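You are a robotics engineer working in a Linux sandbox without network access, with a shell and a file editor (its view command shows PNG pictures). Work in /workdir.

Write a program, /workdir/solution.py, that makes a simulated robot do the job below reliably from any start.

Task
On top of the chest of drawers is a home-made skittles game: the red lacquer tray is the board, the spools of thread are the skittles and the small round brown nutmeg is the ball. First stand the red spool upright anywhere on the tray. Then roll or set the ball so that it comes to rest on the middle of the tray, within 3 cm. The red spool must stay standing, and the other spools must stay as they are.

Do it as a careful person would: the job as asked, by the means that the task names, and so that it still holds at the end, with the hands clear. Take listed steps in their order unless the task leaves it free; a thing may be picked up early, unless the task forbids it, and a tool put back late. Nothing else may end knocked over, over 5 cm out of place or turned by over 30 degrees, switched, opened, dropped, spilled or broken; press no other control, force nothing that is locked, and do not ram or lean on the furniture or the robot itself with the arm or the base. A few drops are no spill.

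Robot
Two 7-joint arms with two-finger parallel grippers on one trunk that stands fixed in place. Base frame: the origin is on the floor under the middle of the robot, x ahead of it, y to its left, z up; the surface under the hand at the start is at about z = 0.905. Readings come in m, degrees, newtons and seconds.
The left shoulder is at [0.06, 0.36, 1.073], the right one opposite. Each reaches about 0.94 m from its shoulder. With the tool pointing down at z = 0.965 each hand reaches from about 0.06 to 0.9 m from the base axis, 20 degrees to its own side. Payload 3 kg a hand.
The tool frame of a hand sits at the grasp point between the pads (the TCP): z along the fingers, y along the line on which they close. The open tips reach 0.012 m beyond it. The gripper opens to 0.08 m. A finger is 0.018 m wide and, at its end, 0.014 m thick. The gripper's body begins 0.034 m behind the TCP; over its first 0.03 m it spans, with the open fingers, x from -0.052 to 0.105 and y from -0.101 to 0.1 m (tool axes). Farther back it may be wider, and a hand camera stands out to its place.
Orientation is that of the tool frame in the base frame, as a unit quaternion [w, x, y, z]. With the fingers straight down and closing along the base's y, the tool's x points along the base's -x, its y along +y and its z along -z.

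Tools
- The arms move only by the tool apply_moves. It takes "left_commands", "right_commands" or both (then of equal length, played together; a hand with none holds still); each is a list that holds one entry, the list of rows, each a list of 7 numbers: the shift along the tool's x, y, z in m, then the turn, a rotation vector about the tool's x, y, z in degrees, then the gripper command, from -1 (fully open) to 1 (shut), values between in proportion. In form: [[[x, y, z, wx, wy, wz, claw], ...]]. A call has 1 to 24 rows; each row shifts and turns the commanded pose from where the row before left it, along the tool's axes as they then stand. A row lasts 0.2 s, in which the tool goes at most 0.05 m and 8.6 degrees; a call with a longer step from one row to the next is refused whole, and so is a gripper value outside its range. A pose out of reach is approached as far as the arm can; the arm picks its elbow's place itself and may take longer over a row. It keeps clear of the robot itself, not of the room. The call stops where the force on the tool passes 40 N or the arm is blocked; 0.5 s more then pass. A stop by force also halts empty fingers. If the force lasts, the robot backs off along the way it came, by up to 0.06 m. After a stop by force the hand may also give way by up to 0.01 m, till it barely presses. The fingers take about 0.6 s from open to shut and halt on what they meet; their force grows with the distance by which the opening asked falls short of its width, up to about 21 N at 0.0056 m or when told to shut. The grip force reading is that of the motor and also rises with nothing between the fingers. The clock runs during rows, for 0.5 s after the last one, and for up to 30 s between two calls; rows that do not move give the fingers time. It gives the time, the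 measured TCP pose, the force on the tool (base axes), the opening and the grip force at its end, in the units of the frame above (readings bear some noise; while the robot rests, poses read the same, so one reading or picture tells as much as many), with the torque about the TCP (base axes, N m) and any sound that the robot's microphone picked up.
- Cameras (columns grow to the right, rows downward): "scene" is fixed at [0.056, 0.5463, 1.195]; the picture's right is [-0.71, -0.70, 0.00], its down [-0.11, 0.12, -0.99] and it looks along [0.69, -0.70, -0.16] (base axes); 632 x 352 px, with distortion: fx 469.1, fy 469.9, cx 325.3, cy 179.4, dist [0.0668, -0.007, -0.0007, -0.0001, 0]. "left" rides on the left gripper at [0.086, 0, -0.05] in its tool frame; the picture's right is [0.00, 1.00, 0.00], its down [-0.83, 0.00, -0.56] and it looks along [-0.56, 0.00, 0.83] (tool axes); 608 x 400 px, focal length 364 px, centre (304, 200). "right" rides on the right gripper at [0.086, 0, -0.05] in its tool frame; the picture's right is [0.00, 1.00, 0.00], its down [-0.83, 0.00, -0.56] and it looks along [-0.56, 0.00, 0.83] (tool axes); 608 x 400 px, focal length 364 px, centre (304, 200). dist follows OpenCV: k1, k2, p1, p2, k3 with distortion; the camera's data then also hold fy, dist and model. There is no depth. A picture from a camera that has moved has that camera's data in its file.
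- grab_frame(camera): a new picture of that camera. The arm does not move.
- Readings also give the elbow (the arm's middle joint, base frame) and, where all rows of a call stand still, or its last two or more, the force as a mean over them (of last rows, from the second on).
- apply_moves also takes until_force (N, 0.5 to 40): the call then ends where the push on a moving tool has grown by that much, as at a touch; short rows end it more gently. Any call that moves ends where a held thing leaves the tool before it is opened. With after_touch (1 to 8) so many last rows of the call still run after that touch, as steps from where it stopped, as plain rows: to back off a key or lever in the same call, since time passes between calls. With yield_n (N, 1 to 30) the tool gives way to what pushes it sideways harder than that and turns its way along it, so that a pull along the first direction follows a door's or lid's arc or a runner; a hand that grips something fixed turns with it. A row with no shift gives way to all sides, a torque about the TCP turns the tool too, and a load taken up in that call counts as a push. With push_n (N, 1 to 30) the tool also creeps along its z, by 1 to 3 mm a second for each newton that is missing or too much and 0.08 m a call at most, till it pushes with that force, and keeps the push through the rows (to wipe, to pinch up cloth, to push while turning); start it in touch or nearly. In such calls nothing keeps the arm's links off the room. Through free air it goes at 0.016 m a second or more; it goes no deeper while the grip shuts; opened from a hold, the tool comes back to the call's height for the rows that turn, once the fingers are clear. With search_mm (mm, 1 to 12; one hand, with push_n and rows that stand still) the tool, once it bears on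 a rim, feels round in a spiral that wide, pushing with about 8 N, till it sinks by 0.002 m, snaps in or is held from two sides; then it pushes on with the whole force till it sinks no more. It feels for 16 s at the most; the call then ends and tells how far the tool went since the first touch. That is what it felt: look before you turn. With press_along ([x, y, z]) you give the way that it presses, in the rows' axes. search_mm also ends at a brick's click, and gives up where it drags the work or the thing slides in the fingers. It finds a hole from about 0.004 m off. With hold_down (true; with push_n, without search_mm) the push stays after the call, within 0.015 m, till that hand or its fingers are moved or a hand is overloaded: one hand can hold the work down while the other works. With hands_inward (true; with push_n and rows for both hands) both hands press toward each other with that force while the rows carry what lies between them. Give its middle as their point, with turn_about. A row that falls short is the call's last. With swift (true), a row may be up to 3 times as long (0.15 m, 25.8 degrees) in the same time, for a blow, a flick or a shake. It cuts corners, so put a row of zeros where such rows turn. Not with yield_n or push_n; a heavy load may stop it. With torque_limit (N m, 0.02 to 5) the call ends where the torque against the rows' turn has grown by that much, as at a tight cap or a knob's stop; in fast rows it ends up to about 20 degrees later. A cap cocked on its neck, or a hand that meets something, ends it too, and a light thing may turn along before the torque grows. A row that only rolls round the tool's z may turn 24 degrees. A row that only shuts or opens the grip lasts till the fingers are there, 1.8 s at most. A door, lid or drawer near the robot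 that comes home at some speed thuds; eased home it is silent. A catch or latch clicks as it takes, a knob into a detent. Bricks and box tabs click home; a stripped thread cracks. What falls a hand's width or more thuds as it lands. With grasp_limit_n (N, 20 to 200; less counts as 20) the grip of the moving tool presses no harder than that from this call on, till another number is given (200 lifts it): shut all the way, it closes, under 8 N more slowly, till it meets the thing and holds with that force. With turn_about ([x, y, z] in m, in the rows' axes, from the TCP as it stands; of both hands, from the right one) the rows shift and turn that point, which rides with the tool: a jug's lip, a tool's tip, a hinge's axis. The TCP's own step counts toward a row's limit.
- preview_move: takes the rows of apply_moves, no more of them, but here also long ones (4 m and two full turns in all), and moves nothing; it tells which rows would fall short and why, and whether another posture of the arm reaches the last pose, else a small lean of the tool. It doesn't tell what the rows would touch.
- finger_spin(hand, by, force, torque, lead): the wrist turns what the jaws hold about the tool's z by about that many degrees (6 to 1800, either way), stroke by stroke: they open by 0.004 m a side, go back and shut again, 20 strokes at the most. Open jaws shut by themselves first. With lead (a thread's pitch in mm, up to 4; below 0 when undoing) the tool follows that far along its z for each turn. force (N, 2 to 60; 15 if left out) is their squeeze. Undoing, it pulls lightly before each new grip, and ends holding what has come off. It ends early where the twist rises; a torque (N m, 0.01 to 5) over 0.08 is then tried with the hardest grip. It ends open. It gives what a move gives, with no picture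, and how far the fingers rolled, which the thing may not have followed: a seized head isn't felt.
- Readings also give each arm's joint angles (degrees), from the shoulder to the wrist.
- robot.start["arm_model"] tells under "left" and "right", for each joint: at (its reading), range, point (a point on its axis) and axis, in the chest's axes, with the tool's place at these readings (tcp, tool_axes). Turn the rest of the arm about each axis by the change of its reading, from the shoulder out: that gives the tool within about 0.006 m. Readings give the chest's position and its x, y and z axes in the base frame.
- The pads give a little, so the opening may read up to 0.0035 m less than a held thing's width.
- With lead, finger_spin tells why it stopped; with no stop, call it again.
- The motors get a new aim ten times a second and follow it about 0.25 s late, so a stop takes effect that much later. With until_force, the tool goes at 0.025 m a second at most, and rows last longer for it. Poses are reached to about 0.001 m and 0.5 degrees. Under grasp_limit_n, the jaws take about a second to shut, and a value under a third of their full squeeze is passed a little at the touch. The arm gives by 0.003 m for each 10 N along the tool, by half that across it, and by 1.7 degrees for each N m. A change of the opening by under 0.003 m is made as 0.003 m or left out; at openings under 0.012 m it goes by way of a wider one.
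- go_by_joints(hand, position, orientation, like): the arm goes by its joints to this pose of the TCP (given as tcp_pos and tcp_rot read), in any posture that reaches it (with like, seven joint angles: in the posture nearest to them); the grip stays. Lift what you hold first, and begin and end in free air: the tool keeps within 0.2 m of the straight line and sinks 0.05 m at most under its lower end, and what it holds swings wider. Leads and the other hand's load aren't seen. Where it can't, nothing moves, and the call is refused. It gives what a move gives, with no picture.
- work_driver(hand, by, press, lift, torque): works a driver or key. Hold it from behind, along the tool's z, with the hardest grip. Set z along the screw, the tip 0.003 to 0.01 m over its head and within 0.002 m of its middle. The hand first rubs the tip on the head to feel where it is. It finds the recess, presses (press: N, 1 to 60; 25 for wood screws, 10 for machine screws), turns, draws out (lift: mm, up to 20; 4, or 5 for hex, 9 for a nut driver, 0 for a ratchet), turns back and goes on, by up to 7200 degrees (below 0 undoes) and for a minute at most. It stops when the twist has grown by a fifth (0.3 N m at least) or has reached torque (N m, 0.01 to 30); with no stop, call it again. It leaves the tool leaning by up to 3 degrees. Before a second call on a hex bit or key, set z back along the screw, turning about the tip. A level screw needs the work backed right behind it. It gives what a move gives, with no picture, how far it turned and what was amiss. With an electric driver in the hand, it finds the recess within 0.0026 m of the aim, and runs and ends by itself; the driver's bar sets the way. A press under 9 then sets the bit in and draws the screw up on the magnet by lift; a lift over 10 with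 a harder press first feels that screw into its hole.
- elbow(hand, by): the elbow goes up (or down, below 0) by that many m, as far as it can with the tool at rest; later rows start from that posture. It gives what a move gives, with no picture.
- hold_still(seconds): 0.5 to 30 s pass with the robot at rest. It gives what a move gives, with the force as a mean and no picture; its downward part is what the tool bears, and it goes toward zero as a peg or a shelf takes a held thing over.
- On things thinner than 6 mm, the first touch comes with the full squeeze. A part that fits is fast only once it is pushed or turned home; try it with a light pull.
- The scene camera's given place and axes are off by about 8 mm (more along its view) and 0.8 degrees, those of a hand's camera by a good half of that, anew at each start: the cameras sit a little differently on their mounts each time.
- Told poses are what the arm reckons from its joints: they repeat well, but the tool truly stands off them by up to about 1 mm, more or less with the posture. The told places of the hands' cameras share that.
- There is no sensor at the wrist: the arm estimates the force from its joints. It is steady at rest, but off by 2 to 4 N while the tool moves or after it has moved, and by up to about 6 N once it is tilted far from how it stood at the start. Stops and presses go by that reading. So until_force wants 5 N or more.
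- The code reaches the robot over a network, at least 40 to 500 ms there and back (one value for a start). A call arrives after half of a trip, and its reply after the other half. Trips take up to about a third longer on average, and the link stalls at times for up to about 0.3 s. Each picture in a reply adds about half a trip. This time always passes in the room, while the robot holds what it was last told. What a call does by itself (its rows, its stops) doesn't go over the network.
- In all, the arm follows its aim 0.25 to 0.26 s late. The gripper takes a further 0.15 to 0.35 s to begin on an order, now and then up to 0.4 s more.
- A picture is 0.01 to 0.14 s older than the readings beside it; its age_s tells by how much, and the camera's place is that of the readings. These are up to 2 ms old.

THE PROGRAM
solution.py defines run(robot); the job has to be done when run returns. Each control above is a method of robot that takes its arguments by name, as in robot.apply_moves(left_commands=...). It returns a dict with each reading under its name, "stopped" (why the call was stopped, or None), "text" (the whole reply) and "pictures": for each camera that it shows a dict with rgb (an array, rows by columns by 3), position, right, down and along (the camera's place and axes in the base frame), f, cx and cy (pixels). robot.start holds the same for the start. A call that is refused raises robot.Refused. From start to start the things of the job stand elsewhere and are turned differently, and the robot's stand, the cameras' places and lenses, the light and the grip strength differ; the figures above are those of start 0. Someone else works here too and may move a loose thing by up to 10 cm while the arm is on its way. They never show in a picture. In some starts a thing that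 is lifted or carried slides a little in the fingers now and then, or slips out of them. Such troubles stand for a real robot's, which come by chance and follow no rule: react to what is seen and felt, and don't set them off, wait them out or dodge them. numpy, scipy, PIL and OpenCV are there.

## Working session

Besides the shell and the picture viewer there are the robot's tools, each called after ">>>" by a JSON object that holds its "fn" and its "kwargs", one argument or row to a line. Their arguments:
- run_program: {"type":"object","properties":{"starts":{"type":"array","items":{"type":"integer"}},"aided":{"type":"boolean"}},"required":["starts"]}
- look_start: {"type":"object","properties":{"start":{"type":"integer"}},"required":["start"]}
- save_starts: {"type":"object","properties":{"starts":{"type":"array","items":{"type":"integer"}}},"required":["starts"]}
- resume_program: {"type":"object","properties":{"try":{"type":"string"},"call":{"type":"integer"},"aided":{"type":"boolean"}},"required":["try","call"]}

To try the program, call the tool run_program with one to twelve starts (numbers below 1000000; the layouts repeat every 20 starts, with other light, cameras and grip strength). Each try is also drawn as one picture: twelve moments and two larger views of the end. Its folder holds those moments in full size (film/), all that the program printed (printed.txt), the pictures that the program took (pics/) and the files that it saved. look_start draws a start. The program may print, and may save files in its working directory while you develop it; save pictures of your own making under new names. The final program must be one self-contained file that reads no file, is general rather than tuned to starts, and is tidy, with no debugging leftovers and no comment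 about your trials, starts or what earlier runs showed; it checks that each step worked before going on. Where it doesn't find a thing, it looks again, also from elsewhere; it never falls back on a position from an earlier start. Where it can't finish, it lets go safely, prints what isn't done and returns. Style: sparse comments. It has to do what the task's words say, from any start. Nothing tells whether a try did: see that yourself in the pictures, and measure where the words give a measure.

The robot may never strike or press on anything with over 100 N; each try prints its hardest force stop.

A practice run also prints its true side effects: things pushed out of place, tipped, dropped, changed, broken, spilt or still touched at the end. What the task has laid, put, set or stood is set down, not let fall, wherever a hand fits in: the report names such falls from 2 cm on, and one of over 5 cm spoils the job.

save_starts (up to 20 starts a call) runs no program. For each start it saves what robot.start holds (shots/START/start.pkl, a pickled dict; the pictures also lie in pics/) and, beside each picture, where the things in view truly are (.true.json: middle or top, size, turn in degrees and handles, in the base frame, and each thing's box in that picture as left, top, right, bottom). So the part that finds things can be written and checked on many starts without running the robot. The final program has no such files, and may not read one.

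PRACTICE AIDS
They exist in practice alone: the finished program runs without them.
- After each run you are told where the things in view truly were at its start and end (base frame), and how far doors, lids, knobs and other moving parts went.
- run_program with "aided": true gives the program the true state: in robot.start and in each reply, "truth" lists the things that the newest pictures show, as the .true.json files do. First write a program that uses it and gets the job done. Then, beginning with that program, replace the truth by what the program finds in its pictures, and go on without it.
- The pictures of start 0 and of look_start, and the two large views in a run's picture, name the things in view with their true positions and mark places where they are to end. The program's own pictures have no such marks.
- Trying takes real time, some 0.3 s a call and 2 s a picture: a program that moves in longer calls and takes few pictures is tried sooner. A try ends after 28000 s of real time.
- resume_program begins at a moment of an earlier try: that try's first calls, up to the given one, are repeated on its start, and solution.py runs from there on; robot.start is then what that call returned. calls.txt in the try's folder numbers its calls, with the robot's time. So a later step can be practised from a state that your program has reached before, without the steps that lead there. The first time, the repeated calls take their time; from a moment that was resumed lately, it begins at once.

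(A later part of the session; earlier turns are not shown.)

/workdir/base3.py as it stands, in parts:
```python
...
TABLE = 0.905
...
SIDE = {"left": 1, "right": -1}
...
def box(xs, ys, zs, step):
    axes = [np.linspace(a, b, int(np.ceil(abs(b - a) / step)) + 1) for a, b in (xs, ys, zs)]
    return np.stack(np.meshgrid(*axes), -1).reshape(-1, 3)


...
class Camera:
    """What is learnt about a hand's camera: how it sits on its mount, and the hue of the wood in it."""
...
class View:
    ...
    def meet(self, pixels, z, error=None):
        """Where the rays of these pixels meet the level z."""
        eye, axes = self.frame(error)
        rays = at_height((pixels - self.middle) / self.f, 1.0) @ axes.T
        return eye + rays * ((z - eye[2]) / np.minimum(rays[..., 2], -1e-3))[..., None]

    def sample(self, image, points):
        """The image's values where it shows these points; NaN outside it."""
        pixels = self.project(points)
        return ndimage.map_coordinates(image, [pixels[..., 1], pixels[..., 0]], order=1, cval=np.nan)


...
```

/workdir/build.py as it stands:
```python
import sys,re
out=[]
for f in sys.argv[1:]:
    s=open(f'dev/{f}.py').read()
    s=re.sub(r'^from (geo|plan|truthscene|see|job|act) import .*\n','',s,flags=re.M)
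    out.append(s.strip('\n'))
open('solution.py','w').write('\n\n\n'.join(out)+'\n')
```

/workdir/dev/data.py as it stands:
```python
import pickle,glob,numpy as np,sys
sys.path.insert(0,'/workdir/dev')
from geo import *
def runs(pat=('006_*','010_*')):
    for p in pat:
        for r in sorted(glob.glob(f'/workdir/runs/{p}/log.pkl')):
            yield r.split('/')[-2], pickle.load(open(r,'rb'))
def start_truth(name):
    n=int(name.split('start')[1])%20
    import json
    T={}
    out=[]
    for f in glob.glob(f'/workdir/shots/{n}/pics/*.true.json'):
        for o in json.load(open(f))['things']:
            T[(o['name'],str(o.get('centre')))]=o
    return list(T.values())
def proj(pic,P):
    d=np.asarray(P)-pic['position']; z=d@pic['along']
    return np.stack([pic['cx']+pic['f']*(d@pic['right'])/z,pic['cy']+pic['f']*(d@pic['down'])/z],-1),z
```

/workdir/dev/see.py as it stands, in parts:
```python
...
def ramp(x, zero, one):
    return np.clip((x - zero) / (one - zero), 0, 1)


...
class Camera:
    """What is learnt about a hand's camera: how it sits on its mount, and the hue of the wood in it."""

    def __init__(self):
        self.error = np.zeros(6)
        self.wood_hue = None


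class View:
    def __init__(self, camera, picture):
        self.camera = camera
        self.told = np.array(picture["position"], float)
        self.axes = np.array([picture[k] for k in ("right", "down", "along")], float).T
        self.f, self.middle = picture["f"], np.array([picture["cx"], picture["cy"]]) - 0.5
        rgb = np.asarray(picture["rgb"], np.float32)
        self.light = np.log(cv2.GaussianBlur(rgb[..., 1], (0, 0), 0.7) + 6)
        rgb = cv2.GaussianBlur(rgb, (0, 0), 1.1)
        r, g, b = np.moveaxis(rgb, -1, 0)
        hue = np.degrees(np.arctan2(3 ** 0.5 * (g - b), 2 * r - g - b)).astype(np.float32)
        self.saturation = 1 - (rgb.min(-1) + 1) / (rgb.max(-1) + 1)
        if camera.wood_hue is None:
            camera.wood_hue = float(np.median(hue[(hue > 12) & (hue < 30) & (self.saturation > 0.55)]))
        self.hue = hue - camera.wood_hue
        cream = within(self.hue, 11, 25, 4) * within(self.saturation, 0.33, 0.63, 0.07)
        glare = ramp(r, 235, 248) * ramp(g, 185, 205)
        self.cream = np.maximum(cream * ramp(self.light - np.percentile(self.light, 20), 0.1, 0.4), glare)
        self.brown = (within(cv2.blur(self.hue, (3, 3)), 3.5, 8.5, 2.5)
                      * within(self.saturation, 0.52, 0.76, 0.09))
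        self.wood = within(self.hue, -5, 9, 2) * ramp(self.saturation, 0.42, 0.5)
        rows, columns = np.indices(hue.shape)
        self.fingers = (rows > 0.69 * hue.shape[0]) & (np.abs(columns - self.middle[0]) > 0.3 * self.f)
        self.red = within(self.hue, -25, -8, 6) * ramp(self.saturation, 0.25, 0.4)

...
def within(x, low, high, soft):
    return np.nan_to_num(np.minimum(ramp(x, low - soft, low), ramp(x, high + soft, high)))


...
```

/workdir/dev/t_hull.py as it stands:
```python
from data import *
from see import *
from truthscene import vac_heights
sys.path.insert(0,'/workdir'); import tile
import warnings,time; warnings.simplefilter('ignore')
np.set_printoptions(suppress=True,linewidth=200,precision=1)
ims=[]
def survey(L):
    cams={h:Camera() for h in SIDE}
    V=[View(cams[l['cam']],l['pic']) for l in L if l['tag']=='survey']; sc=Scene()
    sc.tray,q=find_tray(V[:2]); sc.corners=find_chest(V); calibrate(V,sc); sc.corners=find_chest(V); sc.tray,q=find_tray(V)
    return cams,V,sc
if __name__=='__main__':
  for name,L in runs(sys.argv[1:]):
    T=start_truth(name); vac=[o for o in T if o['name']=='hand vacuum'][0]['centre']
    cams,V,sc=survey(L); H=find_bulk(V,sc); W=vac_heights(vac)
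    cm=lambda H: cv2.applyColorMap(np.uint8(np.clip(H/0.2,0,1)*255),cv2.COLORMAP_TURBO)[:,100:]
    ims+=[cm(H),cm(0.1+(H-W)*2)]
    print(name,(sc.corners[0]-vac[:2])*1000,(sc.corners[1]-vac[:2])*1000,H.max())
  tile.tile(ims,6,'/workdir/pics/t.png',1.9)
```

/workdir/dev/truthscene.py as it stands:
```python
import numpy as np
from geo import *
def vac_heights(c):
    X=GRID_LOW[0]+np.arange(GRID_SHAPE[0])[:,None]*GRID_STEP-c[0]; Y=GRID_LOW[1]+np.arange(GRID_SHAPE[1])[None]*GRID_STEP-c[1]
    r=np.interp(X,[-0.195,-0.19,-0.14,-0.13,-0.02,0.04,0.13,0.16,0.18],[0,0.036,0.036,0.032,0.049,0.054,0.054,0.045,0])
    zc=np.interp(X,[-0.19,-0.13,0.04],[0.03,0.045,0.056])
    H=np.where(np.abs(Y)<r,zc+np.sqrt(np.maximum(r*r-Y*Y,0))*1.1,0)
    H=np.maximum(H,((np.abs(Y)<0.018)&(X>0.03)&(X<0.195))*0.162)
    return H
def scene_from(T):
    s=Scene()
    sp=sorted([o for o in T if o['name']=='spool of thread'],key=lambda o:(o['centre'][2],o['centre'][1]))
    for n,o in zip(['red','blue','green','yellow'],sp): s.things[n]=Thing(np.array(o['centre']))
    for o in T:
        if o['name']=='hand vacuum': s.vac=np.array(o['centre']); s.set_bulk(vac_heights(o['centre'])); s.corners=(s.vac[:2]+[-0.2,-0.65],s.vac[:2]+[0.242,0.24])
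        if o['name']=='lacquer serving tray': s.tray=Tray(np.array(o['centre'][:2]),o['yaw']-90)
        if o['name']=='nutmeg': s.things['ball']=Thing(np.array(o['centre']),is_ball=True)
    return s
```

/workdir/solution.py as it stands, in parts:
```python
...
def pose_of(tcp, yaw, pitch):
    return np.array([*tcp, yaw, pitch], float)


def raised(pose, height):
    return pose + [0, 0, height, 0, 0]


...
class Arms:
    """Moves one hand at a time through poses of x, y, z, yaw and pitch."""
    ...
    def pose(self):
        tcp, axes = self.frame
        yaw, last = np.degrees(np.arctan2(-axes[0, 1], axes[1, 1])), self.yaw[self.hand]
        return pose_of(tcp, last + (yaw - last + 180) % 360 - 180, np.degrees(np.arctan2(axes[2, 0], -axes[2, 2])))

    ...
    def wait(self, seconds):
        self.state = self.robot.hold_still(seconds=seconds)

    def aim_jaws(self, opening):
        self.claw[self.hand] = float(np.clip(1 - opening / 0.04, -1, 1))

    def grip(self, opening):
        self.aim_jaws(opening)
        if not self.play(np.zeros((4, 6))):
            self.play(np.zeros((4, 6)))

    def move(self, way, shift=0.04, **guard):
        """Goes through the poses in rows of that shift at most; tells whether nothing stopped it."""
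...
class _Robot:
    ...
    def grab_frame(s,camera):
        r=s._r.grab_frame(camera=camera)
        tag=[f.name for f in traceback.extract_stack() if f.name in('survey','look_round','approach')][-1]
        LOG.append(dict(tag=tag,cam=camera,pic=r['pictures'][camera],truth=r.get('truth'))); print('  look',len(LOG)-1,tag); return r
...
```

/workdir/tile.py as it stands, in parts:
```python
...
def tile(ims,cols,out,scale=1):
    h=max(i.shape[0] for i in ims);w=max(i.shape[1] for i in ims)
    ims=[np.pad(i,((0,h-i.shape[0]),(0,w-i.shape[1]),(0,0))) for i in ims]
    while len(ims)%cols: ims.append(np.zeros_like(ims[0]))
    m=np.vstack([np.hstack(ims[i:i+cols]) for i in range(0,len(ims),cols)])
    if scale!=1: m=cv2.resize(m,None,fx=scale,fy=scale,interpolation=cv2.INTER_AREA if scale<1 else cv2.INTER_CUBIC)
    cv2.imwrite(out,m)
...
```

>>> {"fn": "run_program", "kwargs": {
  "starts": [203,205,207]
}}

```text
start 203: the program ran to its end; ended at 212 s after 100 calls; force stops 0; side effects: nutmeg tipped; picture: runs/022_start203/film.png
truly, at the start (base frame, m): spool of thread middle [0.494, 0.065, 0.922], turned -162.0 degrees; tray top [0.622, -0.14, 0.91], turned 90.0 degrees; nutmeg middle [0.64, 0.127, 0.916], turned -167.0 degrees; hand vacuum power button middle [0.658, 0.3, 1.057], slid to -0.0 (shut 0.0, open 0.002); hand vacuum middle [0.578, 0.3, 0.98], turned 0.0 degrees; lacquer serving tray middle [0.622, -0.14, 0.915], turned 90.0 degrees; spool of thread middle [0.702, -0.21, 0.927], turned 0.0 degrees; spool of thread middle [0.702, -0.15, 0.927], turned 0.0 degrees; spool of thread middle [0.702, -0.09, 0.927], turned 0.0 degrees; chest towel drawer middle [0.531, -0.122, 0.779], slid to -0.0 (shut 0.0, open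 0.302); pendulum clock door middle [0.691, -0.641, 1.28], turned to 0.0 degrees (shut 0.0, open 100.0); lucky gourd ornament middle [0.72, 0.47, 0.95], turned -90.0 degrees
truly, at the end (base frame, m): spool of thread middle [0.494, 0.065, 0.922], turned -162.0 degrees; tray top [0.622, -0.14, 0.91], turned 90.0 degrees; nutmeg middle [0.571, 0.127, 0.915], turned 109.0 degrees; hand vacuum middle [0.578, 0.3, 0.98], turned 0.0 degrees; hand vacuum power button middle [0.658, 0.3, 1.057], slid to -0.0 (shut 0.0, open 0.002); chest origami drawer middle [0.531, 0.322, 0.779], slid to 0.0 (shut 0.0, open 0.302); spool of thread middle [0.702, -0.09, 0.927], turned 0.0 degrees; lacquer serving tray middle [0.622, -0.14, 0.915], turned 90.0 degrees; chest towel drawer middle [0.531, -0.122, 0.779], slid to -0.0 (shut 0.0, open 0.302); spool of thread middle [0.702, -0.15, 0.927], turned 0.0 degrees; spool of thread middle [0.702, -0.21, 0.927], turned 0.0 degrees; pendulum clock door middle [0.691, -0.641, 1.28], turned to 0.0 degrees (shut 0.0, open 100.0); chest sock drawer middle [0.527, 0.323, 0.563], slid to -0.0 (shut 0.0, open 0.302)
truly, parts that move: hand vacuum power button slides from 0 (shut) to 2 (open) mm: -0 at the start, -0 to -0 on the way, -0 at the end; chest towel drawer slides from 0 (shut) to 302 (open) mm: -0 at the start, -0 to -0 on the way, -0 at the end; pendulum clock door turns from 0 (shut) to 100 (open) degrees: 0 at the start, 0 to 0 on the way, 0 at the end; chest origami drawer slides from 0 (shut) to 302 (open) mm: 0 at the start, 0 to 0 on the way, 0 at the end; chest sock drawer slides from 0 (shut) to 302 (open) mm: -0 at the start, -0 to -0 on the way, -0 at the end
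RECHECK ball None
PUT False
TAKE False
Not done: exp [(21.0, True), (20.6, True), (19.6, True), (21.0, True), (19.6, True), (19.6, True), (20.6, True), (19.2, True), 'miss']
Not done: exp 9 miss

start 205: the program ran to its end; ended at 312 s after 161 calls; force stops 0; side effects: none; picture: runs/022_start205/film.png
truly, at the start (base frame, m): spool of thread middle [0.565, 0.099, 0.922], turned -159.0 degrees; tray top [0.703, -0.14, 0.91], turned 90.0 degrees; nutmeg middle [0.662, 0.126, 0.916], turned 132.0 degrees; hand vacuum middle [0.628, 0.3, 0.98], turned 0.0 degrees; lacquer serving tray middle [0.703, -0.14, 0.915], turned 90.0 degrees; spool of thread middle [0.783, -0.15, 0.927], turned 0.0 degrees; spool of thread middle [0.783, -0.21, 0.927], turned 0.0 degrees; spool of thread middle [0.783, -0.09, 0.927], turned 0.0 degrees; chest origami drawer middle [0.581, 0.322, 0.779], slid to 0.0 (shut 0.0, open 0.302); chest towel drawer middle [0.581, -0.122, 0.779], slid to -0.0 (shut 0.0, open 0.302); lucky gourd ornament middle [0.77, 0.47, 0.95], turned -90.0 degrees
truly, at the end (base frame, m): spool of thread middle [0.565, 0.099, 0.922], turned -159.0 degrees; tray top [0.703, -0.14, 0.91], turned 90.0 degrees; nutmeg middle [0.607, 0.055, 0.916], turned 105.0 degrees; lacquer serving tray middle [0.703, -0.14, 0.915], turned 90.0 degrees; spool of thread middle [0.783, -0.09, 0.927], turned 0.0 degrees; chest towel drawer middle [0.581, -0.122, 0.779], slid to -0.0 (shut 0.0, open 0.302); hand vacuum middle [0.628, 0.3, 0.98], turned 0.0 degrees; spool of thread middle [0.783, -0.15, 0.927], turned 0.0 degrees; spool of thread middle [0.783, -0.21, 0.927], turned 0.0 degrees; chest origami drawer middle [0.581, 0.322,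 0.779], slid to 0.0 (shut 0.0, open 0.302); chest shirt drawer middle [0.577, -0.123, 0.563], slid to 0.0 (shut 0.0, open 0.302)
truly, parts that move: chest origami drawer slides from 0 (shut) to 302 (open) mm: 0 at the start, 0 to 0 on the way, 0 at the end; chest towel drawer slides from 0 (shut) to 302 (open) mm: -0 at the start, -0 to -0 on the way, -0 at the end; pendulum clock door turns from 0 (shut) to 100 (open) degrees: 0 at the start, 0 to 0 on the way, 0 at the end; hand vacuum power button slides from 0 (shut) to 2 (open) mm: -0 at the start, -0 to -0 on the way, -0 at the end; chest sock drawer slides from 0 (shut) to 302 (open) mm: -0 at the start, -0 to -0 on the way, -0 at the end; chest shirt drawer slides from 0 (shut) to 302 (open) mm: 0 at the start, 0 to 0 on the way, 0 at the end
RECHECK ball None
Not done: exp [(20.6, True), (20.6, True), (20.3, True), (20.6, True), (20.6, True), (20.6, True), (21.0, True), (20.6, True), (20.6, True), (19.2, TrNot done: exp 16 (19.9, True)

start 207: the program ran to its end; ended at 110 s after 63 calls; force stops 0; side effects: nutmeg tipped; picture: runs/022_start207/film.png
truly, at the start (base frame, m): spool of thread middle [0.646, 0.153, 0.922], turned 36.0 degrees; tray top [0.58, -0.055, 0.91], turned 90.0 degrees; nutmeg middle [0.486, 0.185, 0.916], turned 144.0 degrees; hand vacuum power button middle [0.658, 0.35, 1.057], slid to -0.0 (shut 0.0, open 0.002); hand vacuum middle [0.578, 0.35, 0.98], turned 0.0 degrees; spool of thread middle [0.66, -0.125, 0.927], turned 0.0 degrees; lucky gourd ornament middle [0.72, 0.52, 0.95], turned -90.0 degrees; spool of thread middle [0.66, -0.065, 0.927], turned 0.0 degrees; lacquer serving tray middle [0.58, -0.055, 0.915], turned 90.0 degrees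; spool of thread middle [0.66, -0.005, 0.927], turned 0.0 degrees; chest origami drawer middle [0.531, 0.372, 0.779], slid to 0.0 (shut 0.0, open 0.302); pendulum clock door middle [0.691, -0.591, 1.28], turned to 0.0 degrees (shut 0.0, open 100.0); chest towel drawer middle [0.531, -0.072, 0.779], slid to -0.0 (shut 0.0, open 0.302)
truly, at the end (base frame, m): nutmeg middle [0.52, 0.173, 0.915], turned 28.0 degrees; hand vacuum middle [0.578, 0.35, 0.98], turned 0.0 degrees; chest origami drawer middle [0.531, 0.372, 0.779], slid to 0.0 (shut 0.0, open 0.302); lacquer serving tray middle [0.58, -0.055, 0.915], turned 90.0 degrees; hand vacuum power button middle [0.658, 0.35, 1.057], slid to -0.0 (shut 0.0, open 0.002); spool of thread middle [0.66, -0.065, 0.927], turned 0.0 degrees; chest towel drawer middle [0.531, -0.072, 0.779], slid to -0.0 (shut 0.0, open 0.302); spool of thread middle [0.66, -0.125, 0.927], turned 0.0 degrees; pendulum clock door middle [0.691, -0.591, 1.28], turned to 0.0 degrees (shut 0.0, open 100.0); lucky gourd ornament middle [0.72, 0.52, 0.95], turned -90.0 degrees
truly, parts that move: hand vacuum power button slides from 0 (shut) to 2 (open) mm: -0 at the start, -0 to -0 on the way, -0 at the end; chest origami drawer slides from 0 (shut) to 302 (open) mm: 0 at the start, 0 to 0 on the way, 0 at the end; pendulum clock door turns from 0 (shut) to 100 (open) degrees: 0 at the start, 0 to 0 on the way, 0 at the end; chest towel drawer slides from 0 (shut) to 302 (open) mm: -0 at the start, -0 to -0 on the way, -0 at the end; chest shirt drawer slides from 0 (shut) to 302 (open) mm: 0 at the start, 0 to 0 on the way, 0 at the end
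Not done: exp [(20.7, True), (20.9, True), (19.4, True), (20.9, True), (20.0, False)]
Not done: exp 5 (20.0, False)
```

```bash
cd /workdir; tail -12 runs/022_start207/calls.txt | cut -c1-200; tail -12 runs/022_start207/dbg.txt | cut -c1-170; grep -B7 -A1 'PUT False' runs/022_start203/dbg.txt | cut -c1-190; ls runs/022_start207
```

```text
52 89.7 s apply_moves
53 91.7 s apply_moves
54 93.5 s apply_moves
55 94.9 s apply_moves
56 98.0 s apply_moves
57 99.8 s apply_moves
58 101.3 s apply_moves
59 102.7 s apply_moves
60 103.8 s apply_moves
61 105.8 s apply_moves
62 107.8 s apply_moves
63 109.5 s apply_moves
  t=98.0 left to [0.486, 0.185, 0.915, 13.459, 0.0] n1 err [0.5, -0.3, 4.2, -0.0, -0.1] open 0.0209 F [0.0, 0.4, 2.5] q7 36.0 STOP stopped in row 12 (left hand): the forc
  grip 0.04 -> 0.0399
PUT True
  t=101.3 left to [0.487, 0.184, 0.95, 13.44, -0.241] n1 err [-0.6, 0.2, -0.2, -0.0, 0.1] open 0.0399 F [-0.5, -0.2, 1.8] q7 35.2 
  t=102.7 left to [0.486, 0.185, 0.949, -5.645, 0.0] n1 err [0.3, -0.2, -0.1, -0.2, -0.1] open 0.0499 F [-1.7, 0.6, 1.4] q7 15.9 
  t=103.8 left to [0.486, 0.185, 0.949, -5.645, 0.0] n1 err [0.3, -0.2, 0.0, -0.1, -0.1] open 0.0499 F [-1.9, 0.6, 1.5] q7 16.0 
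  t=105.8 left to [0.486, 0.185, 0.919, -5.645, 0.0] n1 err [0.4, 0.4, -0.2, 0.5, 0.0] open 0.0499 F [0.2, -0.1, 2.0] q7 17.2 
  grip 0 -> 0.02
TAKE True
  t=109.5 left to [0.486, 0.185, 0.947, -5.645, 0.0] n1 err [-1.0, -0.0, 0.6, 0.0, -0.2] open 0.0 F [-0.3, 0.0, 1.1] q7 16.2 STOP stopped in row 4 (left hand): the held t
Not done: exp [(20.7, True), (20.9, True), (19.4, True), (20.9, True), (20.0, False)]
Not done: exp 5 (20.0, False)
  t=189.2 left to [0.584, 0.148, 0.949, 47.276, 0.0] n1 err [0.3, -0.1, -0.4, 0.1, -0.0] open 0.0493 F [2.1, 0.9, -0.2] q7 68.9 
  t=190.7 left to [0.584, 0.148, 0.949, 47.276, 0.0] n1 err [0.3, -0.0, 0.0, 0.1, -0.0] open 0.0493 F [2.1, 0.9, -0.1] q7 69.0 
  t=193.0 left to [0.584, 0.148, 0.919, 47.276, 0.0] n1 err [-0.6, 0.5, 0.2, -0.4, 0.1] open 0.0493 F [1.5, 1.4, 0.2] q7 68.3 
  grip 0 -> 0.0192
TAKE True
  t=196.9 left to [0.584, 0.148, 0.947, 47.276, 0.0] n1 err [0.5, -0.0, 0.1, 0.1, 0.1] open 0.0192 F [-0.8, -0.6, 0.2] q7 69.0 
  t=199.5 left to [0.584, 0.148, 0.915, 47.276, 0.0] n1 err [0.2, -0.2, 5.0, 0.1, 0.1] open 0.0 F [0.5, 0.8, 0.1] q7 68.9 STOP stopped in row 10 (left hand): the held thing left the tool; th
PUT False
  t=201.3 left to [0.584, 0.148, 0.95, 47.39, 0.105] n1 err [0.2, 0.1, 0.0, 0.0, 0.0] open 0.0 F [0.8, -1.2, -0.7] q7 69.0 
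calls.txt
dbg.txt
film
film.png
log.pkl
pics
printed.txt
solution.py
```

```bash
cd /workdir; cat > dev/exp6.py <<'E'
def run(robot):
    a=Arms(robot); a.hand='left'; a.aim_jaws(0.05)
    pick=pose_of((0.4858,0.1854,0.9195),-5.645,0)+np.array(VAR)
    a.move([pick],0.01,until_force=10); a.grip(0); op=a.opening
    ok=a.move([raised(pick,0.028)],0.012)
    print('grip',op,'after lift',a.opening,ok,a.state['t'],a.state['left_gripper_force'])
    a.wait(3); print(a.opening)
E
mk(){ python3 build.py geo see plan act job exp6; echo "VAR=$1" >> solution.py; }; mk "[0,0,0,5,0]"; grep -c . solution.py
```

```text
829
```

>>> {"fn": "resume_program", "kwargs": {
  "try": "022_start207",
  "call": 60
}}

```text
start 207: the program ran to its end; ended at 113 s after 4 calls; force stops 0; side effects: nutmeg tipped; picture: runs/023_start207/film.png
truly, at the start (base frame, m): spool of thread middle [0.646, 0.153, 0.922], turned 36.0 degrees; tray top [0.58, -0.055, 0.91], turned 90.0 degrees; nutmeg middle [0.486, 0.185, 0.916], turned 144.0 degrees; hand vacuum power button middle [0.658, 0.35, 1.057], slid to -0.0 (shut 0.0, open 0.002); hand vacuum middle [0.578, 0.35, 0.98], turned 0.0 degrees; spool of thread middle [0.66, -0.125, 0.927], turned 0.0 degrees; lucky gourd ornament middle [0.72, 0.52, 0.95], turned -90.0 degrees; spool of thread middle [0.66, -0.065, 0.927], turned 0.0 degrees; lacquer serving tray middle [0.58, -0.055, 0.915], turned 90.0 degrees; spool of thread middle [0.66, -0.005, 0.927], turned 0.0 degrees; chest origami drawer middle [0.531, 0.372, 0.779], slid to 0.0 (shut 0.0, open 0.302); pendulum clock door middle [0.691, -0.591, 1.28], turned to 0.0 degrees (shut 0.0, open 100.0); chest towel drawer middle [0.531, -0.072, 0.779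], slid to -0.0 (shut 0.0, open 0.302)
truly, at the end (base frame, m): spool of thread middle [0.646, 0.153, 0.922], turned 36.0 degrees; tray top [0.58, -0.055, 0.91], turned 90.0 degrees; nutmeg middle [0.455, 0.18, 0.915], turned 76.0 degrees; hand vacuum middle [0.578, 0.35, 0.98], turned 0.0 degrees; chest origami drawer middle [0.531, 0.372, 0.779], slid to 0.0 (shut 0.0, open 0.302); lacquer serving tray middle [0.58, -0.055, 0.915], turned 90.0 degrees; hand vacuum power button middle [0.658, 0.35, 1.057], slid to -0.0 (shut 0.0, open 0.002); spool of thread middle [0.66, -0.065, 0.927], turned 0.0 degrees; chest towel drawer middle [0.531, -0.072, 0.779], slid to -0.0 (shut 0.0, open 0.302); spool of thread middle [0.66, -0.125, 0.927], turned 0.0 degrees; pendulum clock door middle [0.691, -0.591, 1.28], turned to 0.0 degrees (shut 0.0, open 100.0); lucky gourd ornament middle [0.72, 0.52, 0.95], turned -90.0 degrees
truly, parts that move: hand vacuum power button slides from 0 (shut) to 2 (open) mm: -0 at the start, -0 to -0 on the way, -0 at the end; chest origami drawer slides from 0 (shut) to 302 (open) mm: 0 at the start, 0 to 0 on the way, 0 at the end; pendulum clock door turns from 0 (shut) to 100 (open) degrees: 0 at the start, 0 to 0 on the way, 0 at the end; chest towel drawer slides from 0 (shut) to 302 (open) mm: -0 at the start, -0 to -0 on the way, -0 at the end; chest shirt drawer slides from 0 (shut) to 302 (open) mm: 0 at the start, 0 to 0 on the way, 0 at the end
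grip 0.0204 after lift 0.0 False 109.5 33.7
0.0
```

```bash
cd /workdir; python3 build.py geo see plan act job exp6; echo "VAR=[0.002,0,-0.0015,19,0]" >> solution.py
```

```text
(no output)
```

>>> {"fn": "resume_program", "kwargs": {
  "try": "022_start207",
  "call": 60
}}

```text
start 207: the program ran to its end; ended at 113 s after 4 calls; force stops 0; side effects: nutmeg is still touched; picture: runs/024_start207/film.png
truly, at the start (base frame, m): spool of thread middle [0.646, 0.153, 0.922], turned 36.0 degrees; tray top [0.58, -0.055, 0.91], turned 90.0 degrees; nutmeg middle [0.486, 0.185, 0.916], turned 144.0 degrees; hand vacuum power button middle [0.658, 0.35, 1.057], slid to -0.0 (shut 0.0, open 0.002); hand vacuum middle [0.578, 0.35, 0.98], turned 0.0 degrees; spool of thread middle [0.66, -0.125, 0.927], turned 0.0 degrees; lucky gourd ornament middle [0.72, 0.52, 0.95], turned -90.0 degrees; spool of thread middle [0.66, -0.065, 0.927], turned 0.0 degrees; lacquer serving tray middle [0.58, -0.055, 0.915], turned 90.0 degrees; spool of thread middle [0.66, -0.005, 0.927], turned 0.0 degrees; chest origami drawer middle [0.531, 0.372, 0.779], slid to 0.0 (shut 0.0, open 0.302); pendulum clock door middle [0.691, -0.591, 1.28], turned to 0.0 degrees (shut 0.0, open 100.0); chest towel drawer middle [0.531, -0.072, 0.779], slid to -0.0 (shut 0.0, open 0.302)
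truly, at the end (base frame, m): spool of thread middle [0.646, 0.153, 0.922], turned 36.0 degrees; nutmeg middle [0.487, 0.185, 0.944], turned 146.0 degrees; hand vacuum middle [0.578, 0.35, 0.98], turned 0.0 degrees; chest origami drawer middle [0.531, 0.372, 0.779], slid to 0.0 (shut 0.0, open 0.302); lacquer serving tray middle [0.58, -0.055, 0.915], turned 90.0 degrees; hand vacuum power button middle [0.658, 0.35, 1.057], slid to -0.0 (shut 0.0, open 0.002); spool of thread middle [0.66, -0.065, 0.927], turned 0.0 degrees; chest towel drawer middle [0.531, -0.072, 0.779], slid to -0.0 (shut 0.0, open 0.302); spool of thread middle [0.66, -0.125, 0.927], turned 0.0 degrees; pendulum clock door middle [0.691, -0.591, 1.28], turned to 0.0 degrees (shut 0.0, open 100.0); lucky gourd ornament middle [0.72, 0.52, 0.95], turned -90.0 degrees
truly, parts that move: hand vacuum power button slides from 0 (shut) to 2 (open) mm: -0 at the start, -0 to -0 on the way, -0 at the end; chest origami drawer slides from 0 (shut) to 302 (open) mm: 0 at the start, 0 to 0 on the way, 0 at the end; pendulum clock door turns from 0 (shut) to 100 (open) degrees: 0 at the start, 0 to 0 on the way, 0 at the end; chest towel drawer slides from 0 (shut) to 302 (open) mm: -0 at the start, -0 to -0 on the way, -0 at the end; chest shirt drawer slides from 0 (shut) to 302 (open) mm: 0 at the start, 0 to 0 on the way, 0 at the end
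grip 0.0209 after lift 0.0209 True 109.3 44.1
0.0209
```

```bash
cd /workdir; cat > dev/exp6.py <<'E'
def run(robot):
    a=Arms(robot); a.hand='left'; a.aim_jaws(0.05)
    def show(tag):
        t=[o for o in robot.grab_frame(camera='left')['truth']['things'] if o['name']=='nutmeg'] if isinstance(a.state['truth'],dict) else [o for o in robot.grab_frame(camera='left')['truth'] if o['name']=='nutmeg']
        t=t and t[0]
        print(tag,a.state['t'],a.opening,a.state['left_gripper_force'],np.round(a.pose[:3],4),t and (t['centre'],t['yaw'],t['tilt']))
    pick=pose_of((0.4858,0.1854,0.9195),-5.645,0)+np.array(VAR)
    a.move([pick],0.01,until_force=10); show('at'); a.grip(0); show('grip')
    for h in (0.002,0.005,0.009,0.014,0.02,0.028):
        a.move([raised(pick,h)],0.012); show(h)
        if not a.holding: break
E
python3 build.py geo see plan act job exp6; echo "VAR=[0,0,0,5,0]" >> solution.py
```

```text
(no output)
```

>>> {"fn": "resume_program", "kwargs": {
  "try": "022_start207",
  "call": 60,
  "aided": true
}}

```text
start 207: the program ran to its end; ended at 116 s after 16 calls; force stops 0; side effects: nutmeg is still touched; picture: runs/025_start207/film.png
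truly, at the start (base frame, m): spool of thread middle [0.646, 0.153, 0.922], turned 36.0 degrees; tray top [0.58, -0.055, 0.91], turned 90.0 degrees; nutmeg middle [0.486, 0.185, 0.916], turned 144.0 degrees; hand vacuum power button middle [0.658, 0.35, 1.057], slid to -0.0 (shut 0.0, open 0.002); hand vacuum middle [0.578, 0.35, 0.98], turned 0.0 degrees; spool of thread middle [0.66, -0.125, 0.927], turned 0.0 degrees; lucky gourd ornament middle [0.72, 0.52, 0.95], turned -90.0 degrees; spool of thread middle [0.66, -0.065, 0.927], turned 0.0 degrees; lacquer serving tray middle [0.58, -0.055, 0.915], turned 90.0 degrees; spool of thread middle [0.66, -0.005, 0.927], turned 0.0 degrees; chest origami drawer middle [0.531, 0.372, 0.779], slid to 0.0 (shut 0.0, open 0.302); pendulum clock door middle [0.691, -0.591, 1.28], turned to 0.0 degrees (shut 0.0, open 100.0); chest towel drawer middle [0.531, -0.072, 0.779], slid to -0.0 (shut 0.0, open 0.302)
truly, at the end (base frame, m): spool of thread middle [0.646, 0.153, 0.922], turned 36.0 degrees; nutmeg middle [0.488, 0.185, 0.944], turned 149.0 degrees; hand vacuum middle [0.578, 0.35, 0.98], turned 0.0 degrees; chest origami drawer middle [0.531, 0.372, 0.779], slid to 0.0 (shut 0.0, open 0.302); lacquer serving tray middle [0.58, -0.055, 0.915], turned 90.0 degrees; hand vacuum power button middle [0.658, 0.35, 1.057], slid to -0.0 (shut 0.0, open 0.002); spool of thread middle [0.66, -0.065, 0.927], turned 0.0 degrees; chest towel drawer middle [0.531, -0.072, 0.779], slid to -0.0 (shut 0.0, open 0.302); spool of thread middle [0.66, -0.125, 0.927], turned 0.0 degrees; pendulum clock door middle [0.691, -0.591, 1.28], turned to 0.0 degrees (shut 0.0, open 100.0); lucky gourd ornament middle [0.72, 0.52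, 0.95], turned -90.0 degrees
truly, parts that move: hand vacuum power button slides from 0 (shut) to 2 (open) mm: -0 at the start, -0 to -0 on the way, -0 at the end; chest origami drawer slides from 0 (shut) to 302 (open) mm: 0 at the start, 0 to 0 on the way, 0 at the end; pendulum clock door turns from 0 (shut) to 100 (open) degrees: 0 at the start, 0 to 0 on the way, 0 at the end; chest towel drawer slides from 0 (shut) to 302 (open) mm: -0 at the start, -0 to -0 on the way, -0 at the end; chest shirt drawer slides from 0 (shut) to 302 (open) mm: 0 at the start, 0 to 0 on the way, 0 at the end
at 105.8 0.0499 0.0 [0.4854 0.1858 0.9195] ([0.488, 0.185, 0.916], 147.0, 0)
grip 108.0 0.0204 44.4 [0.4854 0.1858 0.9196] ([0.488, 0.186, 0.916], 148.0, 0)
0.002 109.2 0.0204 44.0 [0.4858 0.1847 0.9215] ([0.489, 0.185, 0.918], 148.0, 1)
0.005 110.5 0.0204 44.3 [0.4861 0.1851 0.9245] ([0.489, 0.185, 0.921], 148.0, 0)
0.009 111.7 0.0204 43.7 [0.485  0.1856 0.9284] ([0.488, 0.186, 0.925], 148.0, 1)
0.014 112.9 0.0204 44.1 [0.4864 0.1858 0.9338] ([0.489, 0.186, 0.931], 148.0, 0)
0.02 114.2 0.0204 43.2 [0.486  0.1856 0.9394] ([0.489, 0.186, 0.936], 148.0, 0)
0.028 115.4 0.0204 44.3 [0.4851 0.1848 0.9474] ([0.488, 0.185, 0.944], 149.0, 1)
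```

```bash
cd /workdir/dev; sed -i 's/tile.tile(ims,6,/tile.tile(ims,8,/; s/,1.9)/,1.2)/' t_hull.py; python3 t_hull.py '020_start10*' '020_start11[69]' '020_start1[2-9]*' '021_*' | cut -c1-80
```

```text
020_start106 [-196. -650.] [242. 226.] 0.184
020_start109 [-198. -648.] [244. 254.] 0.184
020_start116 [-198. -650.] [242. 226.] 0.184
020_start119 [-196. -650.] [240. 276.] 0.184
020_start125 [-216. -650.] [242. 250.] 0.184
020_start168 [-198. -650.] [242. 250.] 0.184
020_start172 [-196. -648.] [242. 226.] 0.184
020_start182 [-198. -648.] [242. 276.] 0.184
020_start198 [-198. -650.] [242. 250.] 0.184
021_start118 [-198. -646.] [240. 250.] 0.184
021_start200 [-198. -648.] [242. 250.] 0.184
021_start201 [-198. -618.] [240. 250.] 0.184
021_start202 [-198. -648.] [242. 252.] 0.184
021_start203 [-198. -650.] [242. 252.] 0.184
021_start204 [-198. -648.] [242. 326.] 0.184
021_start205 [-218. -648.] [242. 252.] 0.184
021_start206 [-198. -650.] [242. 226.] 0.184
021_start207 [-196. -648.] [242. 226.] 0.184
021_start208 [-198. -648.] [242. 252.] 0.184
```

View /workdir/pics/t.png

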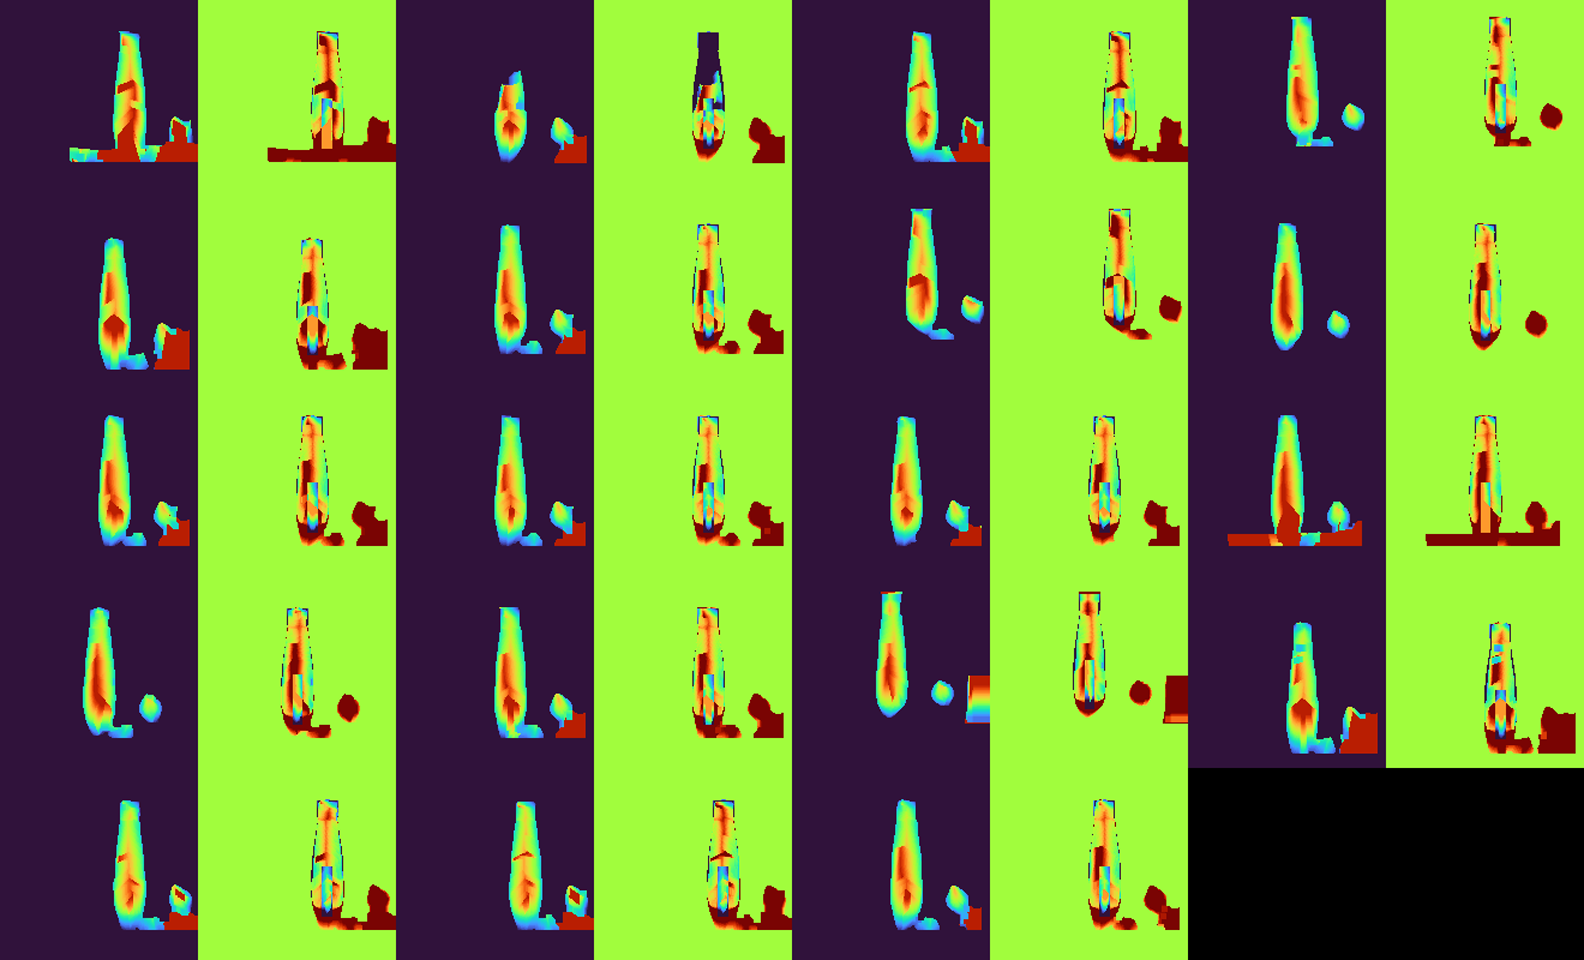

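```bash
cd /workdir/dev; cat > t_h2.py <<'E'
from t_hull import *
for name,L in runs([sys.argv[1]]):
    cams,V,sc=survey(L); ims=[]; P=[l['pic'] for l in L if l['tag']=='survey']
    print({h:c.wood_hue for h,c in cams.items()})
    for view,p in list(zip(V,P))[4:9]:
        pixels = np.moveaxis(np.indices(view.hue.shape)[::-1], 0, -1)
        wall = ((view.meet(pixels, TABLE)[..., 0] > sc.wall - 0.006) & (view.hue > 4) & (view.saturation > 0.27) & (view.light > np.median(view.light) - 0.1))
        m=np.zeros_like(p['rgb']); m[view.wood>0.5]=(0,120,200); m[wall]=(200,200,0)
        ims+=[p['rgb'][...,::-1].copy(),m]
    tile.tile(ims,4,'/workdir/pics/t.png',0.65)
E
python3 t_h2.py 020_start109
```

```text
{'left': 16.420852661132812, 'right': 19.119163513183594}
```

View /workdir/pics/t.png

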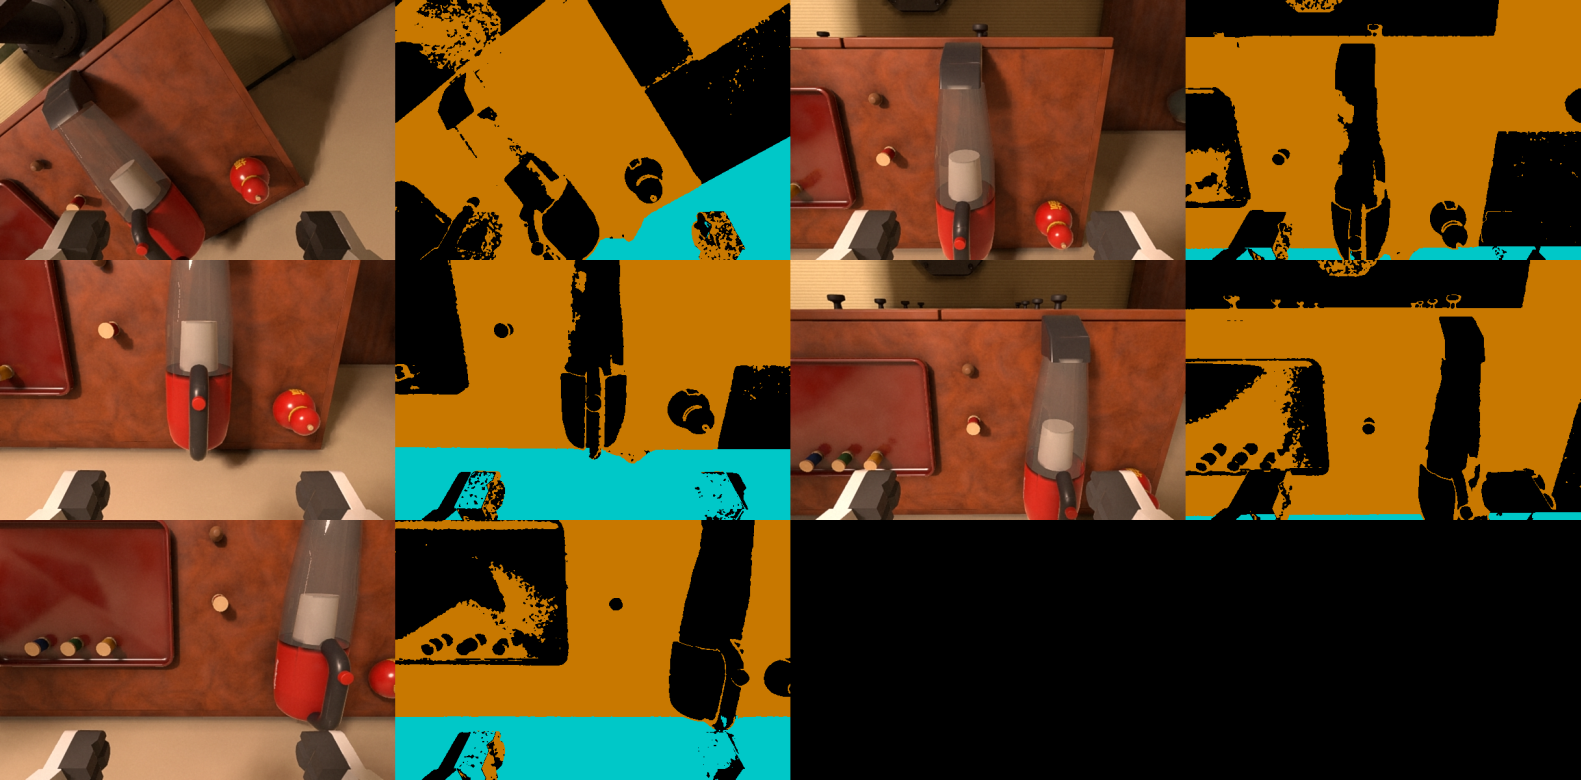

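```bash
cd /workdir/dev; cat > t_sat.py <<'E'
from t_hull import *
rows=[]
for name,L in runs(['010_*','020_*','021_*','014_*']):
    if name=='020_start118': continue
    T=start_truth(name); vac=np.array([o for o in T if o['name']=='hand vacuum'][0]['centre'])
    cams={h:Camera() for h in SIDE}
    V=[(l['cam'],View(cams[l['cam']],l['pic'])) for l in L if l['tag']=='survey']
    v0=[v for h,v in V if h=='left']
    if len(v0)<5: continue
    f=v0[0]; m=(np.abs(f.hue)<6)&(f.saturation>0.55); w=1-np.median(f.saturation[m])
    cup=vac*[1,1,0]+box((-0.12,0.0),(-0.015,0.015),(TABLE+0.045,TABLE+0.045),0.004)
    tab=np.vstack([vac*[1,1,0]+box((-0.18,0.2),(-0.24,-0.08),(TABLE,TABLE),0.004)])
    c=[];t=[]
    for v in v0:
        s=1-v.sample(v.saturation,cup); s=s[np.isfinite(s)]
        if len(s)>50: c.append(np.percentile(s,25))
        s=1-v.sample(v.saturation,tab); hh=v.sample(v.hue,tab); s=s[np.isfinite(s)&(hh>-5)&(hh<9)&(v.sample(v.fingers*1.0,tab)==0)]
        if len(s)>500: t.append(np.percentile(s,95))
    rows.append((w,min(c),min(c)/w,np.median(t),max(t),np.median(t)/w,max(t)/w,name))
for r in sorted(rows)[:8]+sorted(rows)[8:-6:4]+sorted(rows)[-6:]: print(*[f'{x:.2f}' for x in r[:-1]],r[-1])
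A=np.array([r[:-1] for r in rows]); print(A.min(0)*100,A.max(0)*100)
E
python3 t_sat.py
```

```text
0.24 0.49 2.04 0.32 0.59 1.34 2.45 020_start109
0.28 0.54 1.97 0.35 0.68 1.28 2.48 021_start205
0.28 0.55 1.97 0.36 0.65 1.30 2.34 021_start204
0.28 0.61 2.17 0.35 0.50 1.25 1.79 021_start206
0.28 0.59 2.06 0.37 0.66 1.29 2.31 021_start200
0.29 0.58 1.97 0.38 0.48 1.29 1.65 021_start118
0.29 0.66 2.26 0.40 0.52 1.37 1.77 021_start207
0.30 0.64 2.12 0.38 0.67 1.26 2.21 020_start125
0.30 0.59 1.96 0.39 0.75 1.30 2.47 020_start168
0.32 0.65 2.04 0.40 0.66 1.28 2.10 020_start198
0.33 0.69 2.13 0.42 0.67 1.27 2.06 020_start172
0.33 0.62 1.89 0.40 0.78 1.21 2.38 014_start63
0.33 0.64 1.94 0.43 0.84 1.29 2.55 014_start61
0.33 0.68 2.04 0.42 0.71 1.27 2.13 014_start60
0.34 0.66 1.96 0.42 0.74 1.24 2.22 021_start203
0.34 0.66 1.92 0.44 0.71 1.27 2.07 021_start201
0.34 0.69 2.00 0.44 0.70 1.27 2.04 014_start65
[ 23.9  48.9 186.5  32.1  48.2 121.4 164.9] [ 34.5  72.1 226.1  45.4  84.  139.3 254.7]
```

```bash
cd /workdir/dev; python3 - <<'E'
s=open('see.py').read()
s=s.replace('''and the hue of the wood in it."""''','''and the wood's colour in it."""''')
s=s.replace('''        self.wood_hue = None
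''','''        self.wood_hue = self.wood_saturation = None
''')
s=s.replace('''            camera.wood_hue = float(np.median(hue[(hue > 12) & (hue < 30) & (self.saturation > 0.55)]))
''','''            wood = (hue > 12) & (hue < 30) & (self.saturation > 0.55)
            camera.wood_hue, camera.wood_saturation = np.median(hue[wood]), np.median(self.saturation[wood])
''')
s=s.replace('''        self.wood = within(self.hue, -5, 9, 2) * ramp(self.saturation, 0.42, 0.5)
''','''        paleness = (1 - self.saturation) / (1 - camera.wood_saturation)
        self.wood = within(self.hue, -5, 9, 2) * ramp(paleness, 1.77, 1.53)
''')
open('see.py','w').write(s)
E
python3 t_hull.py '020_start10*' '020_start11[69]' '020_start1[2-9]*' '021_*' '014_start6[0-4]'| cut -c1-80 | tr '\n' ';'
```

```text
020_start106 [-196. -648.] [242. 226.] 0.184;020_start109 [-198. -648.] [242. 252.] 0.184;020_start116 [-198. -650.] [242. 226.] 0.184;020_start119 [-196. -648.] [240. 276.] 0.184;020_start125 [-216. -650.] [242. 250.] 0.184;020_start168 [-198. -648.] [242. 250.] 0.184;020_start172 [-196. -648.] [242. 226.] 0.184;020_start182 [-198. -648.] [242. 276.] 0.184;020_start198 [-198. -650.] [242. 250.] 0.184;021_start118 [-198. -646.] [240. 250.] 0.184;021_start200 [-198. -648.] [240. 250.] 0.184;021_start201 [-198. -618.] [240. 250.] 0.184;021_start202 [-198. -648.] [242. 252.] 0.184;021_start203 [-198. -650.] [242. 252.] 0.184;021_start204 [-198. -648.] [242. 326.] 0.184;021_start205 [-218. -648.] [240. 252.] 0.184;021_start206 [-198. -648.] [242. 226.] 0.184;021_start207 [-196. -648.] [242. 226.] 0.184;021_start208 [-198. -648.] [242. 252.] 0.184;014_start60 [-198. -648.] [242. 250.] 0.184;014_start61 [-196. -648.] [242. 250.] 0.184;014_start62 [-198. -648.] [240. 250.] 0.184;014_start63 [-198.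 -648.] [240. 250.] 0.184;014_start64 [-198. -650.] [242. 326.] 0.184;
```

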